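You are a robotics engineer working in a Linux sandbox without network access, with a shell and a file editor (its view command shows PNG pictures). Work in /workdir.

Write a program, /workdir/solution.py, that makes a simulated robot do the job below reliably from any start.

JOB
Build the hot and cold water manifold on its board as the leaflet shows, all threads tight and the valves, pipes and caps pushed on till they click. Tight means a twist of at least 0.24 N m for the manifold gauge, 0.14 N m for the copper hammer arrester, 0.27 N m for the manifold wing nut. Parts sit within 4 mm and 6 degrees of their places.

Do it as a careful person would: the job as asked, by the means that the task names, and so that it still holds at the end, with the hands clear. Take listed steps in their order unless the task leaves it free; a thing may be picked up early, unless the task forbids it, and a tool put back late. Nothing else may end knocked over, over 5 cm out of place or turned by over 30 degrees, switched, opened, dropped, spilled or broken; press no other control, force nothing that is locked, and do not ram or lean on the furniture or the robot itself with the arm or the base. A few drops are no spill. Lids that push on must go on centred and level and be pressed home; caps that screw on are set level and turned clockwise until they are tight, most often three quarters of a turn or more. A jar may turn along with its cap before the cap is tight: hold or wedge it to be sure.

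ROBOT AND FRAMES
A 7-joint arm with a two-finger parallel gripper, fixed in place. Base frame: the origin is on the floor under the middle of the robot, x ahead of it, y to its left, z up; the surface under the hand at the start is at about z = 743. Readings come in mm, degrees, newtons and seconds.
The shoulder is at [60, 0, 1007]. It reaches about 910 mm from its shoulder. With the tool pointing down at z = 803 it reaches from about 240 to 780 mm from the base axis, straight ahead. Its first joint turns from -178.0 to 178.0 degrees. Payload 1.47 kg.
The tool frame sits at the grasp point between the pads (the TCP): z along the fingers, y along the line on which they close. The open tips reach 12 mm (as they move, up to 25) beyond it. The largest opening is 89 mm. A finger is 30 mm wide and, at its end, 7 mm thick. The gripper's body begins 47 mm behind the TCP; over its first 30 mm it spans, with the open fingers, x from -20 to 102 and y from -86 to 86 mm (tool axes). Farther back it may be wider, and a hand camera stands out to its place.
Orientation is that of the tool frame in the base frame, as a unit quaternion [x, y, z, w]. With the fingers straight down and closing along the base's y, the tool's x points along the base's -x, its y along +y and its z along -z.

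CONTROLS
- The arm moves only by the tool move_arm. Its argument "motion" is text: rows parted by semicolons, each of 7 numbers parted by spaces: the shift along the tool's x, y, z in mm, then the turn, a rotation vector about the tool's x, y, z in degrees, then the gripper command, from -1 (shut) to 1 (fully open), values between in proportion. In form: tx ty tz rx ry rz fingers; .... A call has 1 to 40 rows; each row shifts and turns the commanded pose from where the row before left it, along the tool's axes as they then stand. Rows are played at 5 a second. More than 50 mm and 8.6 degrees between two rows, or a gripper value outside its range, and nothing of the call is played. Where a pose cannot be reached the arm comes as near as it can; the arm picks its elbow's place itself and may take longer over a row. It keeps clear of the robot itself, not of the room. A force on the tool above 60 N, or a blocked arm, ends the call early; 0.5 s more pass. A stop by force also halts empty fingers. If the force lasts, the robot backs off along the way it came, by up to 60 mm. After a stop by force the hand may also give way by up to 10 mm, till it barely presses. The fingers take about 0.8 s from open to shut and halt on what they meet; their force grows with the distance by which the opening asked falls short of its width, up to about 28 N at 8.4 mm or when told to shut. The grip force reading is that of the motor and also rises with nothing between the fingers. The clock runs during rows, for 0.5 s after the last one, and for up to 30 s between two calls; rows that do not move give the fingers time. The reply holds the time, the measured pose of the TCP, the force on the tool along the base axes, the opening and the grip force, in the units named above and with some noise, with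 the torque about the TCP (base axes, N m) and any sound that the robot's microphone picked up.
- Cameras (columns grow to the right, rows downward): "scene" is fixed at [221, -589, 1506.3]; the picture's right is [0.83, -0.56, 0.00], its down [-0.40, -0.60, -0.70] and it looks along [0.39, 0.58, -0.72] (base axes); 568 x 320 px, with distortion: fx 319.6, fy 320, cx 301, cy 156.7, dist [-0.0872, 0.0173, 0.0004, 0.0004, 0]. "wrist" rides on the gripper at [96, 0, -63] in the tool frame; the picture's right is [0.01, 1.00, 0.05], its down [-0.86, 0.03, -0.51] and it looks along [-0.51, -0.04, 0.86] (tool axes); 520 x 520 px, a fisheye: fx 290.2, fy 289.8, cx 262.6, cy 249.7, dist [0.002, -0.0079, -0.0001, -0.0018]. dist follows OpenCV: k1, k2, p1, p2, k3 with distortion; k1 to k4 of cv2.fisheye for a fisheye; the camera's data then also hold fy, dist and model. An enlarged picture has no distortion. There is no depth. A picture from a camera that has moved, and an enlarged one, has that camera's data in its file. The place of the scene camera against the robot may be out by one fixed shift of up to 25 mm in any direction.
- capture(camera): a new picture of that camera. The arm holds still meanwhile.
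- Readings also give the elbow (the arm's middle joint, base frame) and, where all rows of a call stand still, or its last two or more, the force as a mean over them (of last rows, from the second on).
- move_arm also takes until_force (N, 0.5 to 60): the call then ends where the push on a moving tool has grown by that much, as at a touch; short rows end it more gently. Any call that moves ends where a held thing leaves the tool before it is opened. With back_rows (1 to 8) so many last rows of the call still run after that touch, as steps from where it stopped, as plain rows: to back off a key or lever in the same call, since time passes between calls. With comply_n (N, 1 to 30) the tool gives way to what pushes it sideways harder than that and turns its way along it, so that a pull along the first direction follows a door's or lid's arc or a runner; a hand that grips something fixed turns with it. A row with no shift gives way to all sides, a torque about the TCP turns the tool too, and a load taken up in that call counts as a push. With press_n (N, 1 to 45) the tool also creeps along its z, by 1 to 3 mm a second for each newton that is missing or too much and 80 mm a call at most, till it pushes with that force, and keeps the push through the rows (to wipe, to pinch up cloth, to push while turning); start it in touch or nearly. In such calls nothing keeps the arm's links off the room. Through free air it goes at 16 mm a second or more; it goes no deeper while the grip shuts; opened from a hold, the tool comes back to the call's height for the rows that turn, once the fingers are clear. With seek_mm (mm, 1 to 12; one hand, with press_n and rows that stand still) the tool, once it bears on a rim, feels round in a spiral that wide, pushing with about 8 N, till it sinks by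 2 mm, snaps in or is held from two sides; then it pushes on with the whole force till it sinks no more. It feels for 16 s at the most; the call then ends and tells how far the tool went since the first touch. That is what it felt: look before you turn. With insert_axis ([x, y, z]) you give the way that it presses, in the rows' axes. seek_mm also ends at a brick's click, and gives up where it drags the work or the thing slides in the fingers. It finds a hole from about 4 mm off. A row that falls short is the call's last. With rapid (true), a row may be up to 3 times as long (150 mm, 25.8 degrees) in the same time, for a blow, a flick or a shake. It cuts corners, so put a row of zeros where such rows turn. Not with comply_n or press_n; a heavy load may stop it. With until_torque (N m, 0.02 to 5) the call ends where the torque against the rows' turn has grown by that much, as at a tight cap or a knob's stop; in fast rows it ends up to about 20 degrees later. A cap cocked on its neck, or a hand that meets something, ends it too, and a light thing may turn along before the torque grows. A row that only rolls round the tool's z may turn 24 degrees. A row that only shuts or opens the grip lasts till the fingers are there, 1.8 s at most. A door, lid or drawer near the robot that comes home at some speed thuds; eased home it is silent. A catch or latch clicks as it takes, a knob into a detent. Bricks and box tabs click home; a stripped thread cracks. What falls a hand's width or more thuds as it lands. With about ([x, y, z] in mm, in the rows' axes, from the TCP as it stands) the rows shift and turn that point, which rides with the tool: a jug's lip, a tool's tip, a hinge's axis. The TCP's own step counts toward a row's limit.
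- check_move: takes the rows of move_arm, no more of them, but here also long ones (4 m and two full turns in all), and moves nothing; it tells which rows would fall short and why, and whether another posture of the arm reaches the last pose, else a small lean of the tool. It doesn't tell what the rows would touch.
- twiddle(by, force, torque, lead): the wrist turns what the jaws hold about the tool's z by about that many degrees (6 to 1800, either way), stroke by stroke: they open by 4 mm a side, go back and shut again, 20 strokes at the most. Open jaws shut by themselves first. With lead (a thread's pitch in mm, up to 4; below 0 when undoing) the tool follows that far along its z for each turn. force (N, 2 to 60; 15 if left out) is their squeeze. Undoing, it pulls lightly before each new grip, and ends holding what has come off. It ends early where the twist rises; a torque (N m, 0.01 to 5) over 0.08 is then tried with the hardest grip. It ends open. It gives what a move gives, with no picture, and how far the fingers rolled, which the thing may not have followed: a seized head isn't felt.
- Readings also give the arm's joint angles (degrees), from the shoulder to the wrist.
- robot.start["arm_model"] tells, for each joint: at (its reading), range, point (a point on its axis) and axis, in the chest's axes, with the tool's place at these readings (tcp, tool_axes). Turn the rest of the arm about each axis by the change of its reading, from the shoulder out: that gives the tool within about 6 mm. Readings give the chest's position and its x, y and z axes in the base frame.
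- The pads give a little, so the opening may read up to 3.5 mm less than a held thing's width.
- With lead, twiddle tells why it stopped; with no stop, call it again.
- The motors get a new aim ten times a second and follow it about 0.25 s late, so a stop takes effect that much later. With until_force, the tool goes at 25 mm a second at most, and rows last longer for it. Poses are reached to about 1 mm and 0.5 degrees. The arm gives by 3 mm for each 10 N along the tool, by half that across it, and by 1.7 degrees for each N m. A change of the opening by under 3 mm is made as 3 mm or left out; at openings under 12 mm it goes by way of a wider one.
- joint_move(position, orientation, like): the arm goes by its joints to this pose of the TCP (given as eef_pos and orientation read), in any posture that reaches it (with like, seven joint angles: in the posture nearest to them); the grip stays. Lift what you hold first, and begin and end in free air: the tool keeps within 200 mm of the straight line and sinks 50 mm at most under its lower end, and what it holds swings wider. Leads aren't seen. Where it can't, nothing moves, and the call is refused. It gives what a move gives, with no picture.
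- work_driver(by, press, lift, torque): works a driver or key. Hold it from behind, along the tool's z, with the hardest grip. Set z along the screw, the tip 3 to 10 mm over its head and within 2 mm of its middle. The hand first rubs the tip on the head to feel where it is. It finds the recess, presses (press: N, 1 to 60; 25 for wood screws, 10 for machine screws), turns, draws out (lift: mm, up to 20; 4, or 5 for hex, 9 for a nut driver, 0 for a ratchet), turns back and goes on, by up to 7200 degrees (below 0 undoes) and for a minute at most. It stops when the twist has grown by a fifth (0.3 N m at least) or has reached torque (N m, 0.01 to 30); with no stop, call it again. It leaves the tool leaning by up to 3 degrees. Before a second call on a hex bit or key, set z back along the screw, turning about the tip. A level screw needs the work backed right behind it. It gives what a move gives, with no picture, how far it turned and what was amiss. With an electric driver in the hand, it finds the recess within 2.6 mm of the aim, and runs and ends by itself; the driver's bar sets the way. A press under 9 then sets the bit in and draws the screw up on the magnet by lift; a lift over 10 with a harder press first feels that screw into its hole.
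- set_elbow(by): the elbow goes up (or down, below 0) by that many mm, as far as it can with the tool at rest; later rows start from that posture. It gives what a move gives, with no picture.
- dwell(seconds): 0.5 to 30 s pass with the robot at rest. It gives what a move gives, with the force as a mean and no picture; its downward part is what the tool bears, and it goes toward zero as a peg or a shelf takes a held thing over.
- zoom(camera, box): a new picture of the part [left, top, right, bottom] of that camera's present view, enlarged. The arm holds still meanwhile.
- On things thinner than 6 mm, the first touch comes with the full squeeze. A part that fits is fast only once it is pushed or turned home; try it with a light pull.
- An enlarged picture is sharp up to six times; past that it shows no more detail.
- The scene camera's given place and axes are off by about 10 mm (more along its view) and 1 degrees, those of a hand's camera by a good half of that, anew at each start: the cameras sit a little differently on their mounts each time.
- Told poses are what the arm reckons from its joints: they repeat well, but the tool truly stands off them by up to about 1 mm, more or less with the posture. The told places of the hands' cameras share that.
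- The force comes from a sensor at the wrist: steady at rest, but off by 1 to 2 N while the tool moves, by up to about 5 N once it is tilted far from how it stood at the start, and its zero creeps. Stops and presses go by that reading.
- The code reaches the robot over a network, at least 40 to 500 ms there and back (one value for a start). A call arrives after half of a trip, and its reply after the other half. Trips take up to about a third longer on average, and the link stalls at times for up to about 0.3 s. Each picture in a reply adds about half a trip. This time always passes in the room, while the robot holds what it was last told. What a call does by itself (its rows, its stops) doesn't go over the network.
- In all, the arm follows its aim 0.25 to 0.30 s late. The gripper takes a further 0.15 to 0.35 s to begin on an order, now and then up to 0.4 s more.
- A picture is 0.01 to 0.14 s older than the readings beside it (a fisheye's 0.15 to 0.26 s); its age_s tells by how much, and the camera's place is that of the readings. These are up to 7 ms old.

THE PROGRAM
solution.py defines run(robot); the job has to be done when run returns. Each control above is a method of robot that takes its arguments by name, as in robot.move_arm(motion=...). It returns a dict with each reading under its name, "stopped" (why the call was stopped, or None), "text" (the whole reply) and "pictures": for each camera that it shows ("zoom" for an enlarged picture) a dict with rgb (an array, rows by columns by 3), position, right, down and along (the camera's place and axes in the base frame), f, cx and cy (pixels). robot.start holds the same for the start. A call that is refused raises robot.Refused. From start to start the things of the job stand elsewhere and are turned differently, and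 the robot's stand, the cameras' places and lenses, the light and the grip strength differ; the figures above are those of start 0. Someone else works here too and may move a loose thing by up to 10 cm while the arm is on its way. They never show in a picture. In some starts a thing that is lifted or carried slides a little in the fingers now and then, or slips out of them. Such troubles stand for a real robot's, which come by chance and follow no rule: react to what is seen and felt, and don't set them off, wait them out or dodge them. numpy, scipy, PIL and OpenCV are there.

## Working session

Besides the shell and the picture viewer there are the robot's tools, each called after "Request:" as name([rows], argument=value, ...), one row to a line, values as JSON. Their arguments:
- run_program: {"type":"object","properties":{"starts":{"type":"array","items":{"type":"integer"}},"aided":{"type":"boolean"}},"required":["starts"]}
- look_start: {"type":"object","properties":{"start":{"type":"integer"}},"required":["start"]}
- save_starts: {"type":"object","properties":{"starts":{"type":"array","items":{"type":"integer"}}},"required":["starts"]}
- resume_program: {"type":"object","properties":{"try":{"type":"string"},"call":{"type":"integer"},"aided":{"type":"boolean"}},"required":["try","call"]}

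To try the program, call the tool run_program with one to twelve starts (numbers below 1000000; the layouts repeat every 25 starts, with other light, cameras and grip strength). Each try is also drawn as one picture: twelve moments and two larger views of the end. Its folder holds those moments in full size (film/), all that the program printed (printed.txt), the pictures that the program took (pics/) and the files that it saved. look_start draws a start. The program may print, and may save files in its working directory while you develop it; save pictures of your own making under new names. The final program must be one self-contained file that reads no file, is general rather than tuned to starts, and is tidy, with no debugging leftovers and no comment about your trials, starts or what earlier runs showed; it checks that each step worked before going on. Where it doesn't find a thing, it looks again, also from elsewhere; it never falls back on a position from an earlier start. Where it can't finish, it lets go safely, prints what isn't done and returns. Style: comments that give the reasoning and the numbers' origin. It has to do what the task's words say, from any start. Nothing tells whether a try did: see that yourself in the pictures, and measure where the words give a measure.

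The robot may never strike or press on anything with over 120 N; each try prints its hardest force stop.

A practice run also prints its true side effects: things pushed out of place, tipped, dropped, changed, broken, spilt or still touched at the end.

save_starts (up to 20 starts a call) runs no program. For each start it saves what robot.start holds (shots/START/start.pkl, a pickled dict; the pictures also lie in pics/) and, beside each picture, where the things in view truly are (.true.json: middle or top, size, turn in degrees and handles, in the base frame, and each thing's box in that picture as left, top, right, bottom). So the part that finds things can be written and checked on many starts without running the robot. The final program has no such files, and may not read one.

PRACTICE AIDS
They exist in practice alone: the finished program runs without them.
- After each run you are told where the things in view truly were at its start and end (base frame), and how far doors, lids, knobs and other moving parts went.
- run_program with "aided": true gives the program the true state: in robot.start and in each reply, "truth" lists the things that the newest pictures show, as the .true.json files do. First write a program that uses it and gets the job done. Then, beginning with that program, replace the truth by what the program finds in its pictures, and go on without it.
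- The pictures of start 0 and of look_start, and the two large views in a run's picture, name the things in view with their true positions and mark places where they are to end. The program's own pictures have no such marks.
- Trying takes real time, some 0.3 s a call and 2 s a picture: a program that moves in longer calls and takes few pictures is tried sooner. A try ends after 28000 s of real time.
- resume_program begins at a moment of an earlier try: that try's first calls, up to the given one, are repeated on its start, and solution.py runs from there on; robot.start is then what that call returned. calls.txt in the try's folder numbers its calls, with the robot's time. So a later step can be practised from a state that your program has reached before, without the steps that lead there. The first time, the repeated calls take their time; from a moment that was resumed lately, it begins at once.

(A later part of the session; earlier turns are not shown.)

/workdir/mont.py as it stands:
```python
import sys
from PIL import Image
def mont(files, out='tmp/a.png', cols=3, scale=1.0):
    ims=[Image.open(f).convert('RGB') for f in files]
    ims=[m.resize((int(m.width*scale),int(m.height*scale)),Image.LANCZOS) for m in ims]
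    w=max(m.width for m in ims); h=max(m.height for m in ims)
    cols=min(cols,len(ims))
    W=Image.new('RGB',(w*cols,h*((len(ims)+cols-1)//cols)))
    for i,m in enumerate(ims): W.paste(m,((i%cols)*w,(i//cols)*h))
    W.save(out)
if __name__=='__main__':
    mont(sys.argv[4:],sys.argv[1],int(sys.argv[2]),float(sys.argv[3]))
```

Request:
run_program(starts=[0,1,6], aided=true)

```text
start 0: the program ran to its end; ended at 67 s after 50 calls; force stops 0; side effects: none; picture: runs/004_start0/film.png
truly, at the start (base frame, mm): cold manifold trunk middle [601.0, -226.0, 770.0], turned -6.0 degrees; hot manifold trunk middle [561.0, -320.0, 770.0], turned 12.0 degrees; clamp strap middle [425.0, 39.0, 751.0], turned -24.0 degrees; clamp strap middle [493.0, -70.0, 751.0], turned 15.0 degrees; blue push-fit valve middle [588.0, 211.0, 778.0], turned -97.0 degrees; blue stub pipe middle [654.0, 380.0, 786.0], turned -92.0 degrees; brass test cap middle [717.0, 230.0, 763.0], turned -87.0 degrees; blue push-fit valve middle [571.0, 273.0, 778.0], turned -92.0 degrees; blue stub pipe middle [651.0, 271.0, 786.0], turned -92.0 degrees; brass test cap middle [691.0, 271.0, 763.0], turned -108.0 degrees; red push-fit valve middle [573.0, 328.0, 778.0], turned -92.0 degrees; red stub pipe middle [652.0, 326.0, 786.0], turned -92.0 degrees; brass test cap middle [718.0, 322.0, 763.0], turned -117.0 degrees; red push-fit valve middle [574.0, 383.0, 778.0], turned -92.0 degrees; red stub pipe middle [628.0, 237.0, 786.0], turned -75.0 degrees; brass test cap middle [737.0, 374.0, 763.0], turned -79.0 degrees
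truly, at the end (base frame, mm): cold manifold trunk middle [601.0, -226.0, 770.0], turned -6.0 degrees; hot manifold trunk middle [561.0, -320.0, 770.0], turned 12.0 degrees; clamp strap middle [425.0, 39.0, 751.0], turned -24.0 degrees; clamp strap middle [493.0, -70.0, 751.0], turned 15.0 degrees; blue push-fit valve middle [588.0, 211.0, 778.0], turned -97.0 degrees; blue stub pipe middle [654.0, 380.0, 786.0], turned -92.0 degrees; brass test cap middle [717.0, 230.0, 763.0], turned -87.0 degrees; blue push-fit valve middle [571.0, 273.0, 778.0], turned -92.0 degrees; blue stub pipe middle [651.0, 271.0, 786.0], turned -92.0 degrees; brass test cap middle [691.0, 271.0, 763.0], turned -108.0 degrees; red push-fit valve middle [573.0, 328.0, 778.0], turned -92.0 degrees; red stub pipe middle [652.0, 326.0, 786.0], turned -92.0 degrees; brass test cap middle [718.0, 322.0, 763.0], turned -117.0 degrees; red push-fit valve middle [574.0, 383.0, 778.0], turned -92.0 degrees; red stub pipe middle [628.0, 237.0, 786.0], turned -75.0 degrees; brass test cap middle [737.0, 374.0, 763.0], turned -79.0 degrees
ation: [1.0, -0.002, -0.002, 0.001]
wrist_force: [-0.7, 0.2, 0.4]
ft_torque: [-0.02, -0.12, 0.0]
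opening: 88.8
grasp_force: 0.1
joint angles: [1.4, -10.4, -1.3, 122.6, -0.3, 68.0, 0.4]
elbow: [58.8, -1.0, 1304.9]
chest position: [0.1, -0.1, 1006.9]
chest axes: [[1.0, 0.0, 0.0], [0.0, 1.0, 0.0], [0.0, 0.0, 1.0]]
cal (560, 0, 930) 180 [560.2, 1.1, 930.0] [1.0, 0.0, 0.001, 0.0] [1.4, 7.7, -1.3, 113.9, 0.2, 58.3, 0.0] 5.5 4.2
cal (560, 0, 930) 120 [560.8, 0.3, 930.7] [0.867, -0.498, 0.001, 0.0] [4.7, 7.8, -4.9, 113.8, 0.8, 58.3, 59.2] 8.8 7.5
cal (560, 0, 930) 60 [559.3, 0.1, 929.6] [-0.499, 0.867, -0.002, 0.0] [8.1, 7.7, -8.4, 114.1, 1.2, 58.2, 119.2] 11.9 10.1
cal (600, 100, 900) 90 [599.6, 100.1, 900.2] [-0.707, 0.708, 0.004, 0.0] [11.8, 18.7, -1.6, 104.0, 1.0, 57.5, 99.9] 14.2 12.4
cal (600, -60, 900) 90 [600.4, -59.9, 900.3] [0.708, -0.706, 0.001, -0.001] [0.3, 17.7, -7.4, 105.8, 2.7, 56.6, 81.6] 16.5 14.4
tray (600, 300, 960) 90 [599.8, 300.4, 959.3] [0.708, -0.706, 0.001, -0.001] [26.9, 29.9, 3.1, 77.6, -1.7, 72.4, 119.9] 19.8 17.1
tray (560, 330, 960) 180 [559.7, 330.0, 961.3] [1.0, -0.002, 0.001, 0.0] [17.8, 26.8, 20.3, 83.8, -9.6, 71.0, 39.4] 23.7 20.2
tray (620, 300, 960) 270 [620.5, 299.7, 959.5] [0.705, 0.709, 0.0, 0.0] [7.7, 37.9, 31.7, 69.9, -19.4, 77.2, -52.1] 27.6 23.1
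front (400, 150, 960) 180 [399.1, 150.4, 960.2] [1.0, -0.004, -0.002, -0.001] [-6.1, -20.8, 27.4, 136.6, 10.8, 62.7, 15.0] 31.5 26.5
front (400, -150, 960) 180 [401.6, -150.1, 960.3] [1.0, 0.004, -0.001, 0.001] [-20.9, -18.1, -2.5, 136.4, -1.1, 61.7, -23.2] 34.4 28.9
cal (560, 0, 930) 240 [561.2, 0.3, 931.2] [0.867, 0.499, 0.0, 0.0] [-6.7, 8.0, 7.0, 113.4, -1.1, 58.7, -59.0] 37.5 31.6
cal (560, 0, 930) 300 [559.3, -0.3, 929.8] [0.5, 0.866, 0.0, 0.0] [-10.1, 7.8, 10.5, 113.9, -1.7, 58.4, -118.7] 40.7 34.4
cal (600, 60, 900) 270 [600.6, 59.5, 900.1] [0.706, 0.708, -0.001, -0.001] [-2.6, 18.1, 9.9, 105.3, -3.6, 57.1, -81.3] 43.0 36.9
cal (600, -100, 900) 270 [599.7, -99.4, 900.1] [0.707, 0.707, 0.002, -0.001] [-14.7, 18.6, 4.6, 104.4, -1.4, 57.0, -99.5] 45.3 39.1
side (600, -300, 1000) 260 [598.7, -300.0, 1000.3] [0.768, 0.641, 0.0, 0.002] [-27.6, 29.1, -2.1, 72.1, 1.0, 78.5, -109.4] 47.8 41.2
side (560, -330, 1000) 180 [560.3, -329.6, 1000.8] [1.0, 0.003, 0.0, 0.002] [-22.4, 25.6, -14.7, 78.2, 6.3, 76.9, -37.4] 51.3 44.3
side (620, -300, 1000) 90 [620.3, -300.7, 999.0] [0.707, -0.707, -0.002, 0.001] [-12.7, 37.3, -26.0, 62.5, 15.5, 83.7, 54.3] 55.1 47.4
88.8 0.0
35.2 0.0
0.0 22.1

start 1: the program ran to its end; ended at 74 s after 50 calls; force stops 0; side effects: none; picture: runs/004_start1/film.png
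truly, at the start (base frame, mm): cold manifold trunk middle [624.0, -248.0, 760.0], turned -2.0 degrees; hot manifold trunk middle [752.0, -181.0, 760.0], turned 10.0 degrees; clamp strap middle [513.0, 160.0, 742.0], turned -23.0 degrees; clamp strap middle [483.0, -43.0, 742.0], turned -1.0 degrees; blue push-fit valve middle [566.0, 254.0, 768.0], turned -89.0 degrees; blue stub pipe middle [661.0, 239.0, 776.0], turned -101.0 degrees; brass test cap middle [708.0, 245.0, 754.0], turned -85.0 degrees; blue push-fit valve middle [564.0, 360.0, 768.0], turned -89.0 degrees; blue stub pipe middle [634.0, 279.0, 776.0], turned -92.0 degrees; brass test cap middle [679.0, 294.0, 754.0], turned -73.0 degrees; red push-fit valve middle [565.0, 307.0, 768.0], turned -89.0 degrees; red stub pipe middle [623.0, 349.0, 776.0], turned -89.0 degrees; brass test cap middle [699.0, 356.0, 754.0], turned -82.0 degrees; red push-fit valve middle [587.0, 403.0, 768.0], turned -107.0 degrees; red stub pipe middle [641.0, 414.0, 776.0], turned -89.0 degrees; brass test cap middle [691.0, 401.0, 754.0], turned -85.0 degrees
truly, at the end (base frame, mm): cold manifold trunk middle [624.0, -248.0, 760.0], turned -2.0 degrees; hot manifold trunk middle [752.0, -181.0, 760.0], turned 10.0 degrees; clamp strap middle [513.0, 160.0, 742.0], turned -23.0 degrees; clamp strap middle [483.0, -43.0, 742.0], turned -1.0 degrees; blue push-fit valve middle [566.0, 254.0, 768.0], turned -89.0 degrees; blue stub pipe middle [661.0, 239.0, 776.0], turned -101.0 degrees; brass test cap middle [708.0, 245.0, 754.0], turned -85.0 degrees; blue push-fit valve middle [564.0, 360.0, 768.0], turned -89.0 degrees; blue stub pipe middle [634.0, 279.0, 776.0], turned -92.0 degrees; brass test cap middle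 [679.0, 294.0, 754.0], turned -73.0 degrees; red push-fit valve middle [565.0, 307.0, 768.0], turned -89.0 degrees; red stub pipe middle [623.0, 349.0, 776.0], turned -89.0 degrees; brass test cap middle [699.0, 356.0, 754.0], turned -82.0 degrees; red push-fit valve middle [587.0, 403.0, 768.0], turned -107.0 degrees; red stub pipe middle [641.0, 414.0, 776.0], turned -89.0 degrees; brass test cap middle [691.0, 401.0, 754.0], turned -85.0 degrees
 -0.002, -0.001]
wrist_force: [-0.1, -0.1, 0.4]
ft_torque: [-0.01, -0.01, 0.0]
opening: 88.8
grasp_force: 0.1
joint angles: [-0.4, -10.5, 0.4, 122.6, 0.2, 68.1, 0.0]
elbow: [58.0, 0.0, 1305.0]
chest position: [-0.1, -0.0, 1006.7]
chest axes: [[1.0, 0.0, 0.0], [0.0, 1.0, 0.0], [0.0, 0.0, 1.0]]
cal (560, 0, 930) 180 [560.4, -0.6, 930.0] [1.0, -0.001, 0.003, 0.001] [-0.4, 7.7, 0.4, 114.0, -0.2, 58.0, 0.2] 5.7 4.7
cal (560, 0, 930) 120 [559.9, 0.7, 930.2] [0.866, -0.499, 0.001, 0.0] [3.0, 7.7, -3.0, 113.9, 0.4, 58.3, 59.7] 9.5 8.4
cal (560, 0, 930) 60 [560.1, -0.1, 930.3] [-0.499, 0.866, 0.001, 0.001] [6.3, 7.8, -6.7, 113.8, 1.2, 58.4, 119.2] 12.8 10.9
cal (600, 100, 900) 90 [599.4, 99.7, 899.3] [0.708, -0.707, -0.002, 0.003] [10.4, 18.8, 0.0, 104.0, 0.0, 57.5, 100.4] 15.4 13.2
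cal (600, -60, 900) 90 [600.0, -59.9, 900.1] [0.708, -0.706, 0.002, -0.001] [-1.1, 17.4, -5.8, 106.1, 2.1, 56.2, 82.1] 18.0 15.3
tray (600, 300, 960) 90 [600.8, 300.2, 961.1] [0.708, -0.707, -0.001, -0.002] [25.7, 29.9, 4.5, 77.4, -2.3, 72.6, 120.2] 21.5 18.2
tray (560, 330, 960) 180 [559.5, 330.3, 960.0] [1.0, -0.002, -0.002, 0.001] [19.0, 27.0, 18.9, 83.4, -8.9, 71.4, 39.0] 25.7 21.6
tray (620, 300, 960) 270 [620.2, 299.6, 959.7] [0.708, 0.706, 0.001, -0.001] [7.2, 38.0, 32.5, 70.1, -19.8, 77.3, -51.4] 29.9 25.1
front (400, 150, 960) 180 [400.3, 150.0, 960.5] [1.0, 0.001, 0.0, 0.003] [-4.4, -20.4, 26.0, 136.3, 9.5, 62.6, 15.6] 34.0 28.5
front (400, -150, 960) 180 [400.8, -150.8, 959.5] [1.0, 0.002, 0.0, 0.0] [-21.3, -18.1, -2.4, 136.7, -0.9, 61.5, -23.3] 37.2 31.5
cal (560, 0, 930) 240 [560.7, 0.0, 930.3] [0.867, 0.498, -0.001, -0.003] [-6.9, 8.1, 7.1, 113.3, -0.9, 58.9, -59.1] 40.5 34.4
cal (560, 0, 930) 300 [559.8, 0.3, 930.6] [0.501, 0.866, 0.0, 0.002] [-10.1, 7.7, 10.6, 114.0, -1.9, 58.2, -118.5] 43.9 37.5
cal (600, 60, 900) 270 [599.9, 59.8, 899.4] [0.705, 0.709, 0.001, 0.0] [-2.8, 17.7, 10.1, 106.0, -3.7, 56.4, -81.5] 46.5 39.8
cal (600, -100, 900) 270 [599.6, -100.4, 900.4] [0.706, 0.708, 0.001, 0.0] [-14.8, 18.5, 4.7, 104.4, -1.7, 57.0, -99.5] 49.0 42.2
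side (600, -300, 1000) 260 [598.9, -299.8, 1000.7] [0.767, 0.641, -0.001, 0.002] [-27.6, 29.3, -2.0, 71.8, 0.8, 78.8, -109.3] 51.8 44.7
side (560, -330, 1000) 180 [559.9, -329.8, 1000.4] [1.0, -0.002, -0.002, 0.001] [-22.5, 25.8, -14.6, 77.9, 6.3, 77.2, -36.9] 55.6 48.1
side (620, -300, 1000) 90 [620.0, -299.9, 1000.3] [-0.707, 0.707, 0.0, 0.002] [-12.6, 36.6, -25.9, 63.4, 15.4, 83.0, 54.2] 59.7 52.0
88.8 0.0
35.6 0.0
0.0 22.5

start 6: the program ran to its end; ended at 63 s after 50 calls; force stops 0; side effects: none; picture: runs/004_start6/film.png
truly, at the start (base frame, mm): cold manifold trunk middle [613.0, -159.0, 755.0], turned 1.0 degrees; hot manifold trunk middle [668.0, -262.0, 755.0], turned 15.0 degrees; clamp strap middle [518.0, 134.0, 737.0], turned -10.0 degrees; clamp strap middle [427.0, 7.0, 737.0], turned -11.0 degrees; blue push-fit valve middle [543.0, 261.0, 763.0], turned -87.0 degrees; blue stub pipe middle [608.0, 261.0, 771.0], turned -72.0 degrees; brass test cap middle [690.0, 251.0, 749.0], turned -97.0 degrees; blue push-fit valve middle [556.0, 299.0, 763.0], turned -86.0 degrees; blue stub pipe middle [612.0, 303.0, 771.0], turned -92.0 degrees; brass test cap middle [670.0, 299.0, 749.0], turned -93.0 degrees; red push-fit valve middle [552.0, 351.0, 763.0], turned -86.0 degrees; red stub pipe middle [609.0, 345.0, 771.0], turned -96.0 degrees; brass test cap middle [686.0, 359.0, 749.0], turned -86.0 degrees; red push-fit valve middle [549.0, 403.0, 763.0], turned -86.0 degrees; red stub pipe middle [605.0, 412.0, 771.0], turned -81.0 degrees; brass test cap middle [649.0, 395.0, 749.0], turned -82.0 degrees
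truly, at the end (base frame, mm): cold manifold trunk middle [613.0, -159.0, 755.0], turned 1.0 degrees; hot manifold trunk middle [668.0, -262.0, 755.0], turned 15.0 degrees; clamp strap middle [518.0, 134.0, 737.0], turned -10.0 degrees; clamp strap middle [427.0, 7.0, 737.0], turned -11.0 degrees; blue push-fit valve middle [543.0, 261.0, 763.0], turned -87.0 degrees; blue stub pipe middle [608.0, 261.0, 771.0], turned -72.0 degrees; brass test cap middle [690.0, 251.0, 749.0], turned -97.0 degrees; blue push-fit valve middle [556.0, 299.0, 763.0], turned -86.0 degrees; blue stub pipe middle [612.0, 303.0, 771.0], turned -92.0 degrees; brass test cap middle [670.0, 299.0, 749.0], turned -93.0 degrees; red push-fit valve middle [552.0, 351.0, 763.0], turned -86.0 degrees; red stub pipe middle [609.0, 345.0, 771.0], turned -96.0 degrees; brass test cap middle [686.0, 359.0, 749.0], turned -86.0 degrees; red push-fit valve middle [549.0, 403.0, 763.0], turned -86.0 degrees; red stub pipe middle [605.0, 412.0, 771.0], turned -81.0 degrees; brass test cap middle [649.0, 395.0, 749.0], turned -82.0 degrees
ientation: [1.0, -0.001, 0.0, 0.001]
wrist_force: [0.1, 0.3, 0.1]
ft_torque: [-0.05, 0.03, 0.0]
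opening: 88.9
grasp_force: 0.2
joint angles: [2.7, -10.6, -2.5, 122.8, -0.6, 67.8, 0.6]
elbow: [58.0, -2.0, 1305.0]
chest position: [0.1, 0.1, 1006.8]
chest axes: [[1.0, 0.0, 0.0], [0.0, 1.0, 0.0], [0.0, 0.0, 1.0]]
cal (560, 0, 930) 180 [559.5, 0.5, 929.9] [1.0, 0.001, 0.0, 0.0] [2.6, 7.7, -2.6, 114.0, 0.5, 58.3, -0.3] 5.4 4.0
cal (560, 0, 930) 120 [560.4, 0.1, 930.1] [0.866, -0.499, 0.001, -0.001] [5.9, 7.8, -6.1, 113.8, 1.0, 58.3, 59.2] 8.5 7.3
cal (560, 0, 930) 60 [559.9, -0.2, 930.2] [-0.5, 0.866, 0.002, 0.0] [9.2, 8.0, -9.7, 113.6, 1.7, 58.6, 118.6] 11.4 9.7
cal (600, 100, 900) 90 [600.3, 99.8, 899.7] [-0.705, 0.709, 0.0, -0.001] [13.0, 18.8, -2.8, 104.0, 1.0, 57.2, 100.1] 13.5 11.8
cal (600, -60, 900) 90 [600.8, -60.2, 899.7] [0.708, -0.706, 0.0, 0.001] [1.3, 18.0, -8.5, 105.5, 3.0, 56.9, 81.4] 15.7 13.7
tray (600, 300, 960) 90 [598.8, 300.2, 959.9] [0.708, -0.706, 0.0, 0.001] [25.6, 29.9, 4.9, 77.6, -2.6, 72.8, 120.4] 18.8 16.1
tray (560, 330, 960) 180 [560.7, 329.4, 960.1] [1.0, 0.001, 0.001, -0.001] [18.5, 26.8, 19.2, 83.8, -9.0, 70.8, 38.7] 22.5 19.1
tray (620, 300, 960) 270 [619.8, 299.7, 960.5] [0.708, 0.706, 0.001, -0.001] [8.2, 37.4, 30.8, 70.3, -18.5, 77.0, -52.1] 26.3 22.3
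front (400, 150, 960) 180 [399.7, 150.5, 960.0] [1.0, 0.0, 0.002, 0.003] [-4.9, -20.7, 26.6, 136.7, 9.8, 62.4, 15.6] 30.0 25.4
front (400, -150, 960) 180 [399.4, -150.0, 958.8] [1.0, 0.0, 0.0, -0.001] [-19.8, -18.5, -3.8, 137.0, -1.2, 61.4, -22.9] 32.7 27.9
cal (560, 0, 930) 240 [560.1, 0.2, 930.3] [0.866, 0.501, -0.002, -0.003] [-5.5, 8.1, 5.7, 113.4, -0.7, 58.9, -59.6] 35.7 30.9
cal (560, 0, 930) 300 [559.9, -0.2, 930.4] [0.501, 0.866, -0.001, 0.001] [-8.8, 7.8, 9.2, 113.9, -1.5, 58.4, -118.8] 38.6 33.6
cal (600, 60, 900) 270 [600.0, 60.3, 899.7] [0.708, 0.706, 0.004, 0.001] [-1.5, 17.5, 8.7, 106.3, -3.0, 56.0, -81.5] 40.7 36.1
cal (600, -100, 900) 270 [600.7, -100.4, 900.7] [0.705, 0.709, -0.001, 0.001] [-13.5, 18.8, 3.4, 103.9, -1.6, 57.3, -99.8] 42.9 38.0
side (600, -300, 1000) 260 [600.1, -299.7, 999.3] [0.765, 0.644, -0.002, -0.001] [-26.8, 29.9, -3.1, 71.0, 1.4, 79.3, -109.8] 45.2 40.1
side (560, -330, 1000) 180 [559.5, -330.0, 1000.9] [1.0, -0.004, 0.0, -0.002] [-21.8, 25.8, -15.8, 77.9, 7.1, 77.3, -37.1] 48.7 43.0
side (620, -300, 1000) 90 [620.1, -300.3, 999.1] [0.71, -0.705, 0.0, 0.0] [-12.0, 37.0, -27.0, 63.2, 16.0, 83.2, 53.6] 52.4 46.0
88.9 0.1
35.6 0.1
0.0 23.3
```

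```bash
cd /workdir; ls runs; ls runs/004_start0; cat runs/004_start0/printed.txt
```

```text
002_start0
003_start0
004_start0
004_start1
004_start6
calls.txt
film
film.png
log.pkl
pics
printed.txt
solution.py
clock: 3.4
eef_pos: [479.9, -0.6, 1000.0]
orientation: [1.0, -0.002, -0.002, 0.001]
wrist_force: [-0.7, 0.2, 0.4]
ft_torque: [-0.02, -0.12, 0.0]
opening: 88.8
grasp_force: 0.1
joint angles: [1.4, -10.4, -1.3, 122.6, -0.3, 68.0, 0.4]
elbow: [58.8, -1.0, 1304.9]
chest position: [0.1, -0.1, 1006.9]
chest axes: [[1.0, 0.0, 0.0], [0.0, 1.0, 0.0], [0.0, 0.0, 1.0]]
cal (560, 0, 930) 180 [560.2, 1.1, 930.0] [1.0, 0.0, 0.001, 0.0] [1.4, 7.7, -1.3, 113.9, 0.2, 58.3, 0.0] 5.5 4.2
cal (560, 0, 930) 120 [560.8, 0.3, 930.7] [0.867, -0.498, 0.001, 0.0] [4.7, 7.8, -4.9, 113.8, 0.8, 58.3, 59.2] 8.8 7.5
cal (560, 0, 930) 60 [559.3, 0.1, 929.6] [-0.499, 0.867, -0.002, 0.0] [8.1, 7.7, -8.4, 114.1, 1.2, 58.2, 119.2] 11.9 10.1
cal (600, 100, 900) 90 [599.6, 100.1, 900.2] [-0.707, 0.708, 0.004, 0.0] [11.8, 18.7, -1.6, 104.0, 1.0, 57.5, 99.9] 14.2 12.4
cal (600, -60, 900) 90 [600.4, -59.9, 900.3] [0.708, -0.706, 0.001, -0.001] [0.3, 17.7, -7.4, 105.8, 2.7, 56.6, 81.6] 16.5 14.4
tray (600, 300, 960) 90 [599.8, 300.4, 959.3] [0.708, -0.706, 0.001, -0.001] [26.9, 29.9, 3.1, 77.6, -1.7, 72.4, 119.9] 19.8 17.1
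tray (560, 330, 960) 180 [559.7, 330.0, 961.3] [1.0, -0.002, 0.001, 0.0] [17.8, 26.8, 20.3, 83.8, -9.6, 71.0, 39.4] 23.7 20.2
tray (620, 300, 960) 270 [620.5, 299.7, 959.5] [0.705, 0.709, 0.0, 0.0] [7.7, 37.9, 31.7, 69.9, -19.4, 77.2, -52.1] 27.6 23.1
front (400, 150, 960) 180 [399.1, 150.4, 960.2] [1.0, -0.004, -0.002, -0.001] [-6.1, -20.8, 27.4, 136.6, 10.8, 62.7, 15.0] 31.5 26.5
front (400, -150, 960) 180 [401.6, -150.1, 960.3] [1.0, 0.004, -0.001, 0.001] [-20.9, -18.1, -2.5, 136.4, -1.1, 61.7, -23.2] 34.4 28.9
cal (560, 0, 930) 240 [561.2, 0.3, 931.2] [0.867, 0.499, 0.0, 0.0] [-6.7, 8.0, 7.0, 113.4, -1.1, 58.7, -59.0] 37.5 31.6
cal (560, 0, 930) 300 [559.3, -0.3, 929.8] [0.5, 0.866, 0.0, 0.0] [-10.1, 7.8, 10.5, 113.9, -1.7, 58.4, -118.7] 40.7 34.4
cal (600, 60, 900) 270 [600.6, 59.5, 900.1] [0.706, 0.708, -0.001, -0.001] [-2.6, 18.1, 9.9, 105.3, -3.6, 57.1, -81.3] 43.0 36.9
cal (600, -100, 900) 270 [599.7, -99.4, 900.1] [0.707, 0.707, 0.002, -0.001] [-14.7, 18.6, 4.6, 104.4, -1.4, 57.0, -99.5] 45.3 39.1
side (600, -300, 1000) 260 [598.7, -300.0, 1000.3] [0.768, 0.641, 0.0, 0.002] [-27.6, 29.1, -2.1, 72.1, 1.0, 78.5, -109.4] 47.8 41.2
side (560, -330, 1000) 180 [560.3, -329.6, 1000.8] [1.0, 0.003, 0.0, 0.002] [-22.4, 25.6, -14.7, 78.2, 6.3, 76.9, -37.4] 51.3 44.3
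side (620, -300, 1000) 90 [620.3, -300.7, 999.0] [0.707, -0.707, -0.002, 0.001] [-12.7, 37.3, -26.0, 62.5, 15.5, 83.7, 54.3] 55.1 47.4
88.8 0.0
35.2 0.0
0.0 22.1
```

```bash
cd /workdir; python3 -c "
import pickle,numpy as np,glob
from PIL import Image
from mont import mont
L=pickle.load(open('runs/004_start1/log.pkl','rb'))
print([(i,l['tag']) for i,l in enumerate(L)])
def M(idx,out):
    ims=[L[i]['pic']['rgb'] for i in idx]
    Image.fromarray(np.vstack([np.hstack(ims[k:k+3]) for k in range(0,len(ims),3)])).save(out)
M([1,7,9,17,18,25],'tmp/a.png')
f=sorted(glob.glob('runs/004_start0/pics/*zoom.png'));g=sorted(glob.glob('runs/004_start6/pics/*zoom.png'))
mont([f[-5],f[-3],g[-5],g[-3]],'tmp/b.png',2,1.3)
for s in (0,1,6):
  T={}
  for l in pickle.load(open(f'runs/004_start{s}/log.pkl','rb')):
    for t in l['truth'] or []: T[(t['name'],tuple(t['centre']))]=t
  for t in T.values():
    if not any(k in t['name'] for k in ('trunk','strap','valve','pipe','cap')) and (s==0 or 'breaker' not in t['name']): print(s,list(t.values()))
"
```

```text
[(0, 'top'), (1, 'cal'), (2, 'zoom'), (3, 'cal'), (4, 'cal'), (5, 'cal'), (6, 'cal'), (7, 'tray'), (8, 'tray'), (9, 'tray'), (10, 'front'), (11, 'front'), (12, 'cal'), (13, 'cal'), (14, 'cal'), (15, 'cal'), (16, 'side'), (17, 'side'), (18, 'side'), (19, 'finger'), (20, 'fingerzoom'), (21, 'finger'), (22, 'fingerzoom'), (23, 'finger'), (24, 'fingerzoom')]Traceback (most recent call last):
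  File "<string>", line 10, in <module>
    M([1,7,9,17,18,25],'tmp/a.png')
    ~^^^^^^^^^^^^^^^^^^^^^^^^^^^^^^
  File "<string>", line 8, in M
    ims=[L[i]['pic']['rgb'] for i in idx]
         ~^^^
IndexError: list index out of range
```

View /workdir/tmp/a.png

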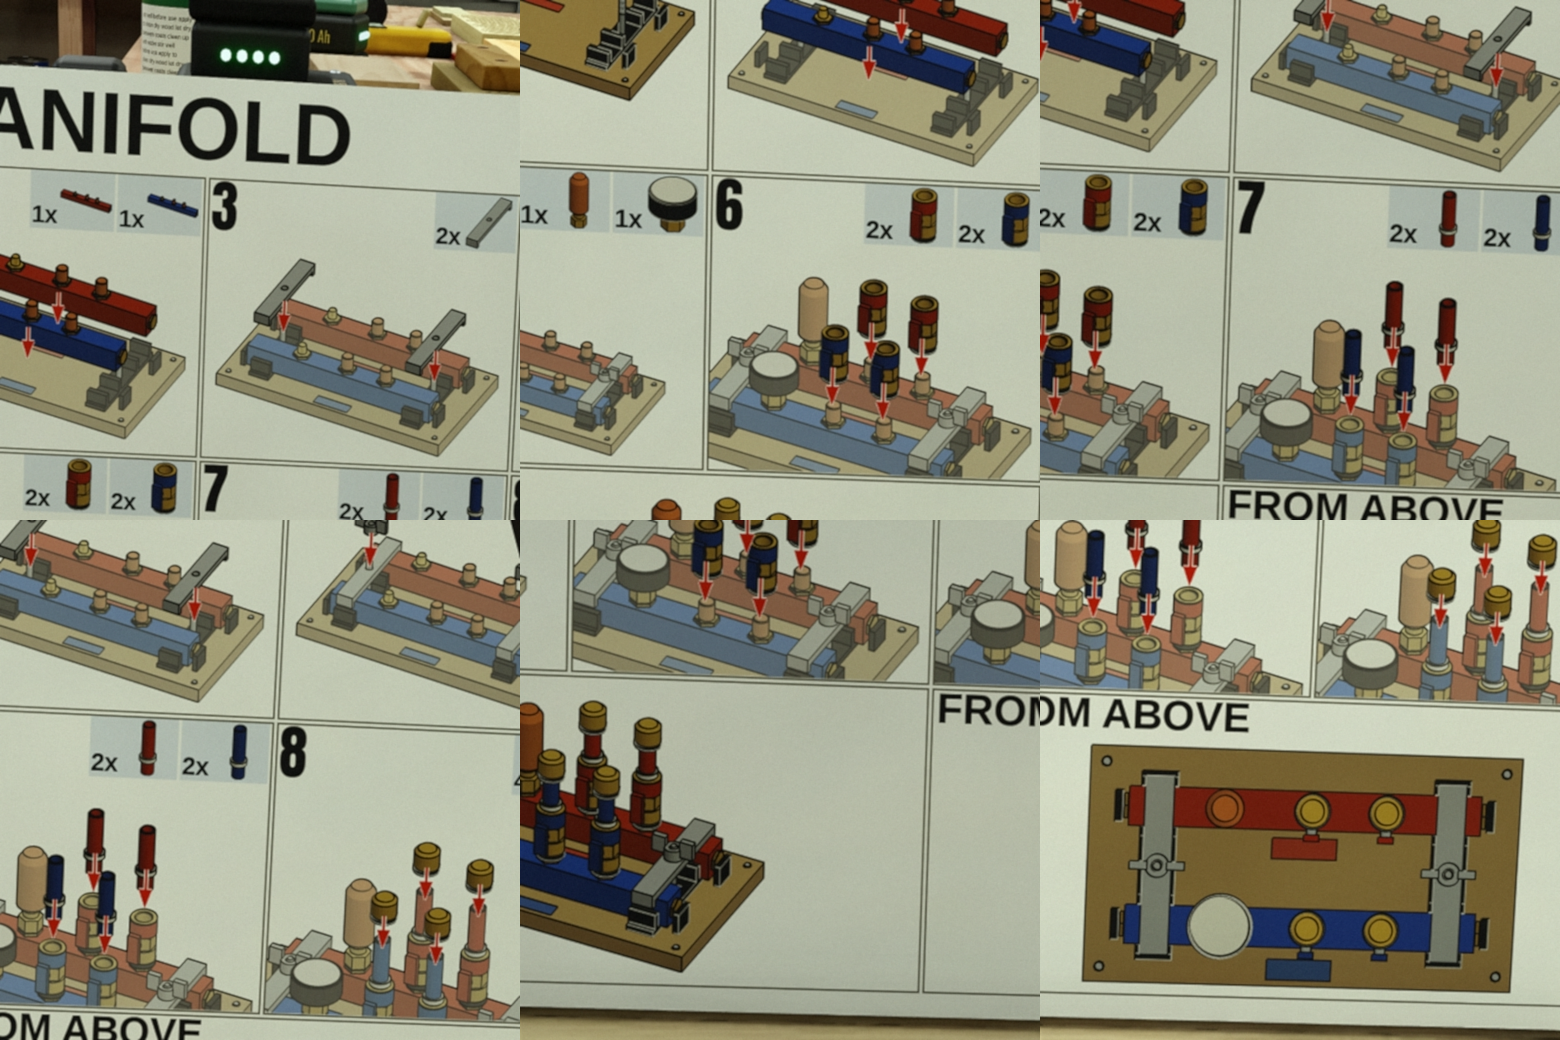

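View /workdir/tmp/b.png

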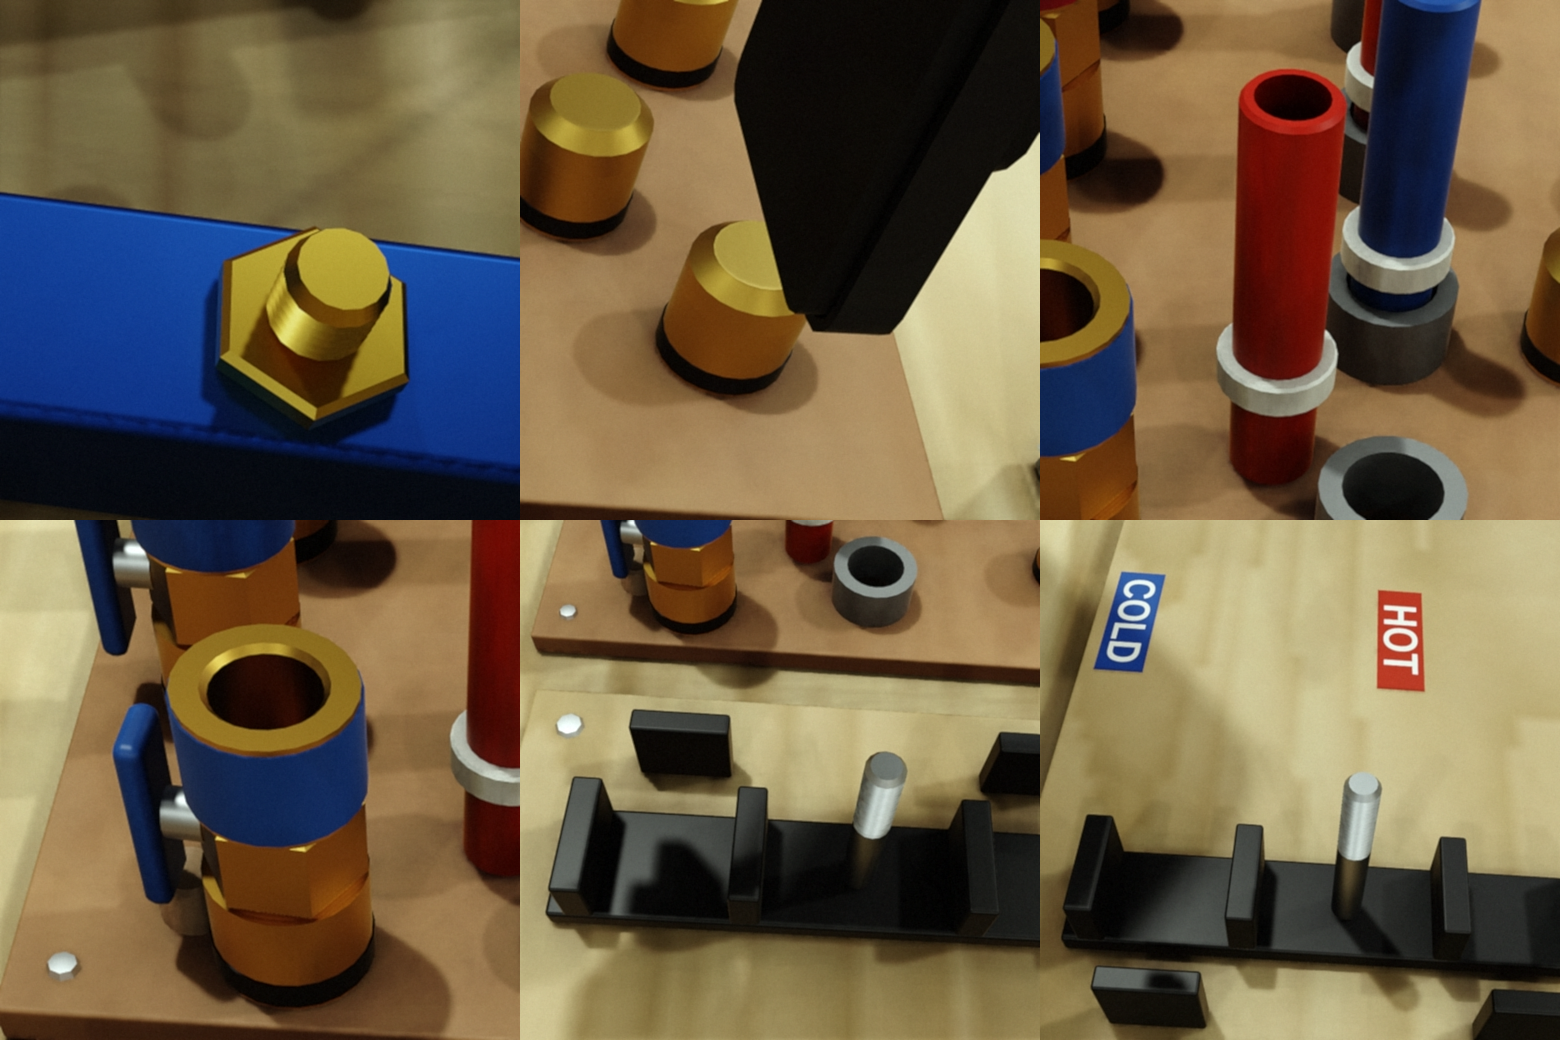

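```bash
cd /workdir; rm tmp/*.png; python3 -c "
import pickle,numpy as np,glob
from PIL import Image
from mont import mont
L=pickle.load(open('runs/004_start1/log.pkl','rb'))
def M(idx,out):
    ims=[L[i]['pic']['rgb'] for i in idx]
    Image.fromarray(np.vstack([np.hstack(ims[k:k+3]) for k in range(0,len(ims),3)])).save(out)
M([1,7,16,17,22,24],'tmp/a.png')
f=sorted(glob.glob('runs/004_start0/pics/*zoom.png'));g=sorted(glob.glob('runs/004_start6/pics/*zoom.png'))
mont([f[-5],f[-3],g[-5],g[-3]],'tmp/b.png',2,1.0)
for s in (0,1,6):
  T={}
  for l in pickle.load(open(f'runs/004_start{s}/log.pkl','rb')):
    for t in l['truth'] or []: T[(t['name'],tuple(t['centre']))]=t
  for t in T.values():
    if not any(k in t['name'] for k in ('trunk','strap','valve','pipe','cap')) and (s==0 or 'breaker' not in t['name']): print(s,list(t.values()))
"
```

```text
(no output)
```

View /workdir/tmp/a.png

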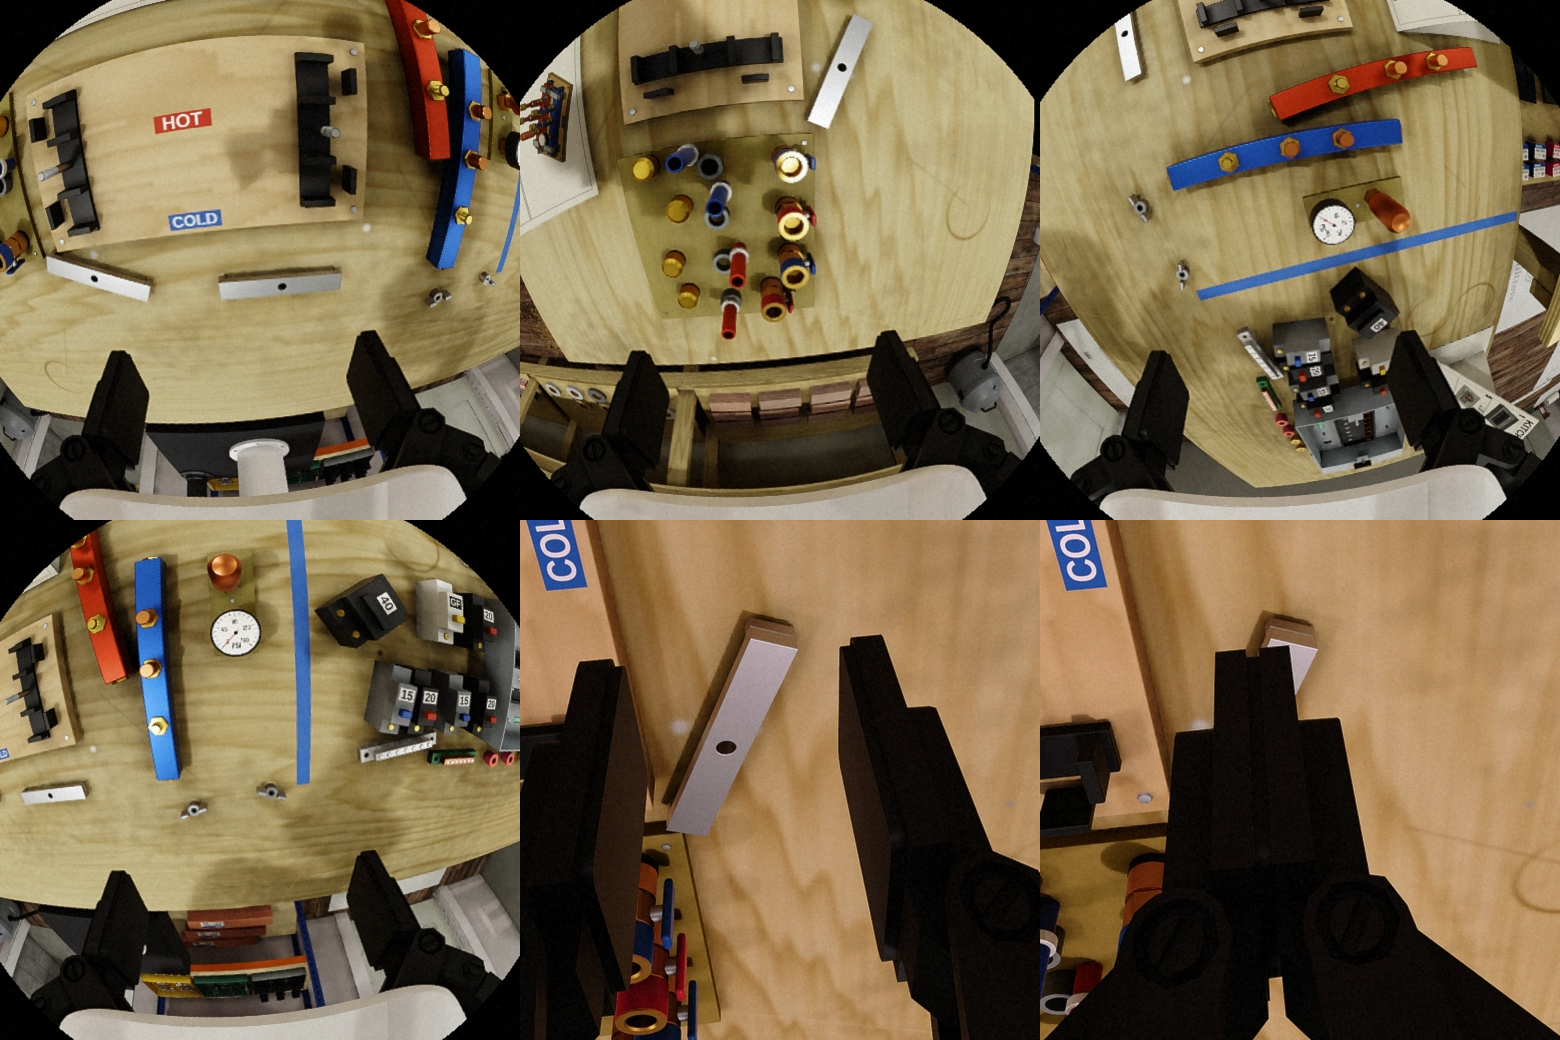

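View /workdir/tmp/b.png

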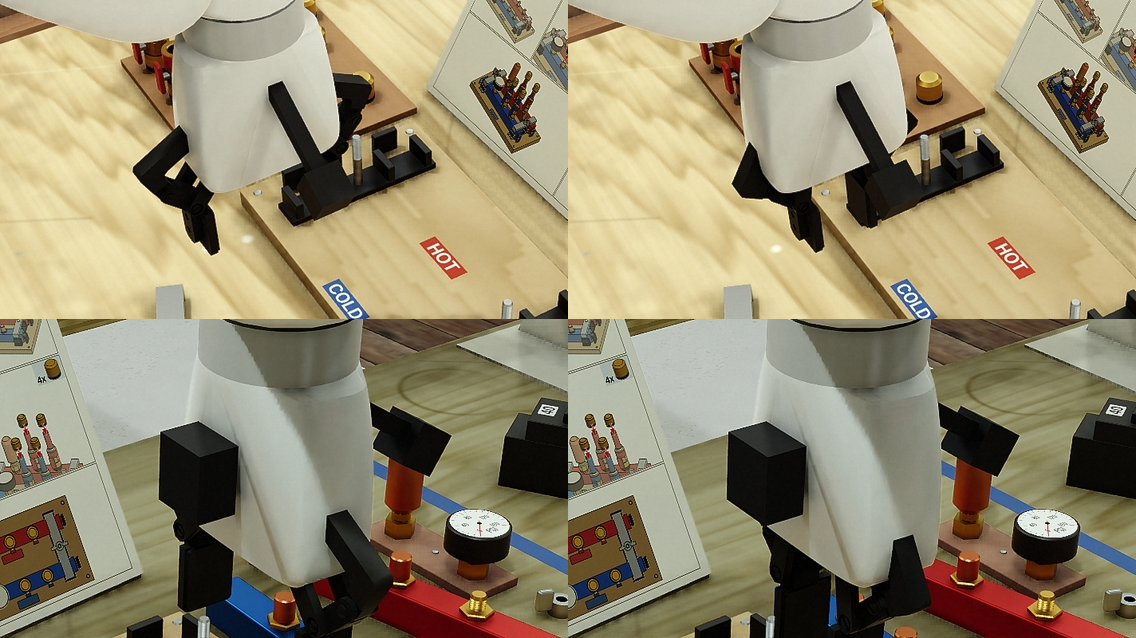

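```bash
cd /workdir; cat > vis0.py <<'EOF'
import numpy as np, cv2, pickle
from scipy.spatial.transform import Rotation as Rot
from scipy.optimize import least_squares
class View:
    def __init__(s, pic, fix=np.zeros(6)):
        s.pic = pic; s.rgb = pic['rgb']
        s.R0 = Rot.from_matrix(np.array([pic['right'], pic['down'], pic['along']]).T).as_matrix()
        s.p0 = np.array(pic['position'], float)
        s.f = np.array([pic['f'], pic.get('fy', pic['f'])]); s.c = np.array([pic['cx'], pic['cy']])
        s.k = np.array(pic['dist']) if pic.get('model') == 'fisheye' else None
        s.set(fix)
    def set(s, fix):
        s.R = s.R0 @ Rot.from_rotvec(fix[3:6], degrees=True).as_matrix(); s.p = s.p0 + s.R0 @ fix[:3]
    def project(s, P):
        c = (np.asarray(P, float) - s.p) @ s.R
        if s.k is None: return s.c + s.f * c[..., :2] / np.maximum(c[..., 2:], 1e-3)
        r = np.maximum(np.hypot(c[..., 0], c[..., 1]), 1e-9); t = np.minimum(np.arctan2(r, c[..., 2]),1.3); q = t * t; k = s.k
        return s.c + s.f * c[..., :2] * (t * (1 + q * (k[0] + q * (k[1] + q * (k[2] + q * k[3])))) / r)[..., None]
    def ray(s, uv):
        m = (np.asarray(uv, float) - s.c) / s.f
        if s.k is not None:
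            d = np.maximum(np.linalg.norm(m, axis=-1), 1e-9); t = d.copy(); k = s.k
            for _ in range(12):
                q = t * t; t = d / (1 + q * (k[0] + q * (k[1] + q * (k[2] + q * k[3]))))
            m = m * (np.tan(t) / d)[..., None]
        v = np.concatenate([m, np.ones(m.shape[:-1] + (1,))], -1) @ s.R.T
        return v / np.linalg.norm(v, axis=-1, keepdims=True)
    def hit(s, uv, z):
        v = s.ray(uv); return s.p + v * ((z - s.p[2]) / v[..., 2])[..., None]
    def ortho(s, x0, x1, y0, y1, z, res):
        X, Y = np.meshgrid(np.arange(x0, x1, res), np.arange(y0, y1, res), indexing='ij')
        uv = s.project(np.stack([X, Y, np.full_like(X, z, dtype=float)], -1)).astype(np.float32)
        return cv2.remap(s.rgb, uv[..., 0], uv[..., 1], cv2.INTER_CUBIC)
def tri(views, uvs):
    A = np.zeros((3,3)); b = np.zeros(3)
    for v, uv in zip(views, uvs):
        d = v.ray(uv); M = np.eye(3) - np.outer(d, d); A += M; b += M @ v.p
    return np.linalg.solve(A, b)
EOF
cat > t_cal.py <<'EOF'
from vis0 import *
from PIL import Image
import sys
out=[]
for st,zt in ((0,743),(1,734),(6,730)):
    L=pickle.load(open(f'runs/004_start{st}/log.pkl','rb'))
    V=[View(l['pic']) for l in L if l['tag'] in('cal','zoom','top')]
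    V=[V[2]]+V[:2]+V[3:]
    z=zt+12; fix=np.zeros(6); res=0.5; B=(490,730,-200,230)
    for it in range(4):
        for v in V: v.set(fix)
        O=[v.ortho(*B,z,res) for v in V]
        def feat(o):
            g=np.log(o.astype(np.float32)+15)
            g=cv2.GaussianBlur(g,(0,0),1.0)-cv2.GaussianBlur(g,(0,0),8); return g
        G=[feat(o) for o in O]
        o=O[2].astype(np.float32)+8
        pts=[]
        for m in (o[...,0]/o[...,1]>2, o[...,2]/o[...,0]>1.3):
            m=cv2.morphologyEx(m.astype(np.uint8),cv2.MORPH_CLOSE,np.ones((13,13)))
            n,lab,stt,cen=cv2.connectedComponentsWithStats(m)
            k=min([i for i in range(1,n) if 1200<stt[i,4]<4000],key=lambda i:abs(cen[i,0]-440)+abs(cen[i,1]-200))
            pts.append(cen[k])
        ax=(pts[0]-pts[1]);D=np.linalg.norm(ax);ax/=D; ay=np.array([ax[1],-ax[0]])
        P=[(pts[0],50),(pts[1],50)]
        bl=cv2.GaussianBlur(G[2][...,2],(0,0),3)
        for a in (0,1):
            for b in (-1,1):
                c=pts[1]+ax*a*D*1.82+ay*b*D*1.64; c=c.astype(int); w=bl[c[1]-20:c[1]+20,c[0]-20:c[0]+20]
                if w.size==1600:
                    j,i=np.unravel_index(w.argmax(),w.shape); P.append((c+[i-20,j-20],12))
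        obs=[]
        S=60 if it==0 else 10
        for pi,(c,h) in enumerate(P):
            if it==0 and pi>1: continue
            c=np.round(c).astype(int); hv=min(h,20)
            T=G[2][c[1]-hv:c[1]+hv+1,c[0]-h:c[0]+h+1]
            for vi,g in enumerate(G):
                g=np.pad(g,((100,100),(100,100),(0,0)))
                W=g[100+c[1]-hv-S:100+c[1]+hv+1+S,100+c[0]-h-S:100+c[0]+h+1+S]
                r=cv2.matchTemplate(W,T,cv2.TM_CCOEFF_NORMED); j,i=np.unravel_index(r.argmax(),r.shape)
                if r.max()<0.7 or not(0<j<2*S and 0<i<2*S): continue
                di=.5*(r[j,i-1]-r[j,i+1])/(r[j,i-1]-2*r[j,i]+r[j,i+1]); dj=.5*(r[j-1,i]-r[j+1,i])/(r[j-1,i]-2*r[j,i]+r[j+1,i])
                W=np.array([B[0]+res*(c[1]+j+dj-S),B[2]+res*(c[0]+i+di-S),z])
                uv=V[vi].project(W)
                if uv.min()>25 and uv.max()<495: obs.append((pi,vi,uv))
        P0=np.array([[B[0]+res*c[1],B[2]+res*c[0],z] for c,h in P])
        def f(x):
            for v in V: v.set(x[:6])
            Q=P0+x[6:].reshape(-1,3)
            return np.concatenate([(V[vi].project(Q[pi])-uv)*290/V[vi].f[0]/0.3 for pi,vi,uv in obs]+[x[:3]/5,x[3:6]/.6,x[6:]/100])
        r=least_squares(f,np.r_[fix,np.zeros(P0.size)],loss='soft_l1'); fix=r.x[:6]; Q=P0+r.x[6:].reshape(-1,3); z=Q[:2,2].mean()
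    e=r.fun[:2*len(obs)].reshape(-1,2)*.3
    print(st,'fix',fix.round(2),'n',len(obs),'rms',np.sqrt((e**2).mean()).round(3),'sd',np.sqrt(np.diag(np.linalg.inv(r.jac.T@r.jac))).round(2)); print((Q-[0,0,zt]).round(2).tolist())
    print([ (vi,np.mean([e[k] for k,o in enumerate(obs) if o[1]==vi],0).round(2).tolist()) for vi in range(len(V))])
    np.save(f'tmp/fix{st}.npy',np.r_[fix,z])
    out.append(np.median([v.ortho(*B,z,res) for v in V[1:5]+V[7:9]],0).astype(np.uint8)[::-1,::-1])
Image.fromarray(np.vstack(out[:2])).save('tmp/a.png')
EOF
python3 t_cal.py
```

```text
0 fix [-1.8   4.94  2.49 -0.41 -0.16  0.13] n 36 rms 0.23 sd [0.43 3.08 5.18 0.08 0.08 0.06 0.13 0.12 6.03 0.09 0.1  6.04 0.17 0.19
 6.04 0.17 0.32 6.04]
[[654.24, -0.03, 19.68], [561.18, 2.97, 19.79], [556.32, -149.14, 21.17], [564.45, 155.34, 20.31]]
[(0, [-0.54, -0.61]), (1, [0.14, 0.11]), (2, [-0.14, -0.12]), (3, [-0.07, 0.04]), (4, [0.26, -0.08]), (5, [-0.13, 0.02]), (6, [0.06, 0.04]), (7, [0.06, 0.08]), (8, [-0.05, -0.15]), (9, [-0.04, 0.31]), (10, [0.18, 0.03])]
1 fix [-0.13  6.47  0.68  0.51  0.33  0.46] n 35 rms 0.252 sd [0.59 2.82 4.56 0.1  0.09 0.07 0.16 0.15 5.38 0.11 0.12 5.37 0.17 0.23
 5.4  0.32 0.82 5.48]
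[[653.77, 37.03, 18.31], [564.27, 35.84, 18.64], [564.49, -112.0, 20.11], [552.19, 192.25, 18.08]]
[(0, [-0.53, -0.32]), (1, [-0.03, -0.41]), (2, [-0.05, -0.19]), (3, [-0.05, -0.09]), (4, [-0.02, 0.09]), (5, [0.21, 0.43]), (6, [0.36, -0.11]), (7, [0.19, 0.29]), (8, [-0.09, 0.07]), (9, [-0.14, -0.16]), (10, [-0.12, 0.08])]
6 fix [-0.46  4.37  2.77 -0.21  0.75 -0.18] n 33 rms 0.231 sd [0.66 3.37 4.89 0.08 0.09 0.07 0.14 0.13 5.99 0.1  0.11 5.99 0.14 0.17
 5.98 0.25 0.28 6.04]
[[658.01, 32.89, 22.11], [569.83, 27.3, 22.15], [570.17, -126.4, 22.51], [551.22, 166.17, 20.85]]
[(0, [-0.34, -0.32]), (1, [-0.24, 0.14]), (2, [0.32, 0.11]), (3, [0.03, 0.08]), (4, [0.03, -0.14]), (5, [0.02, 0.1]), (6, [-0.13, -0.08]), (7, [-0.06, -0.07]), (8, [0.1, 0.29]), (9, [0.14, 0.02]), (10, [-0.04, -0.31])]
```

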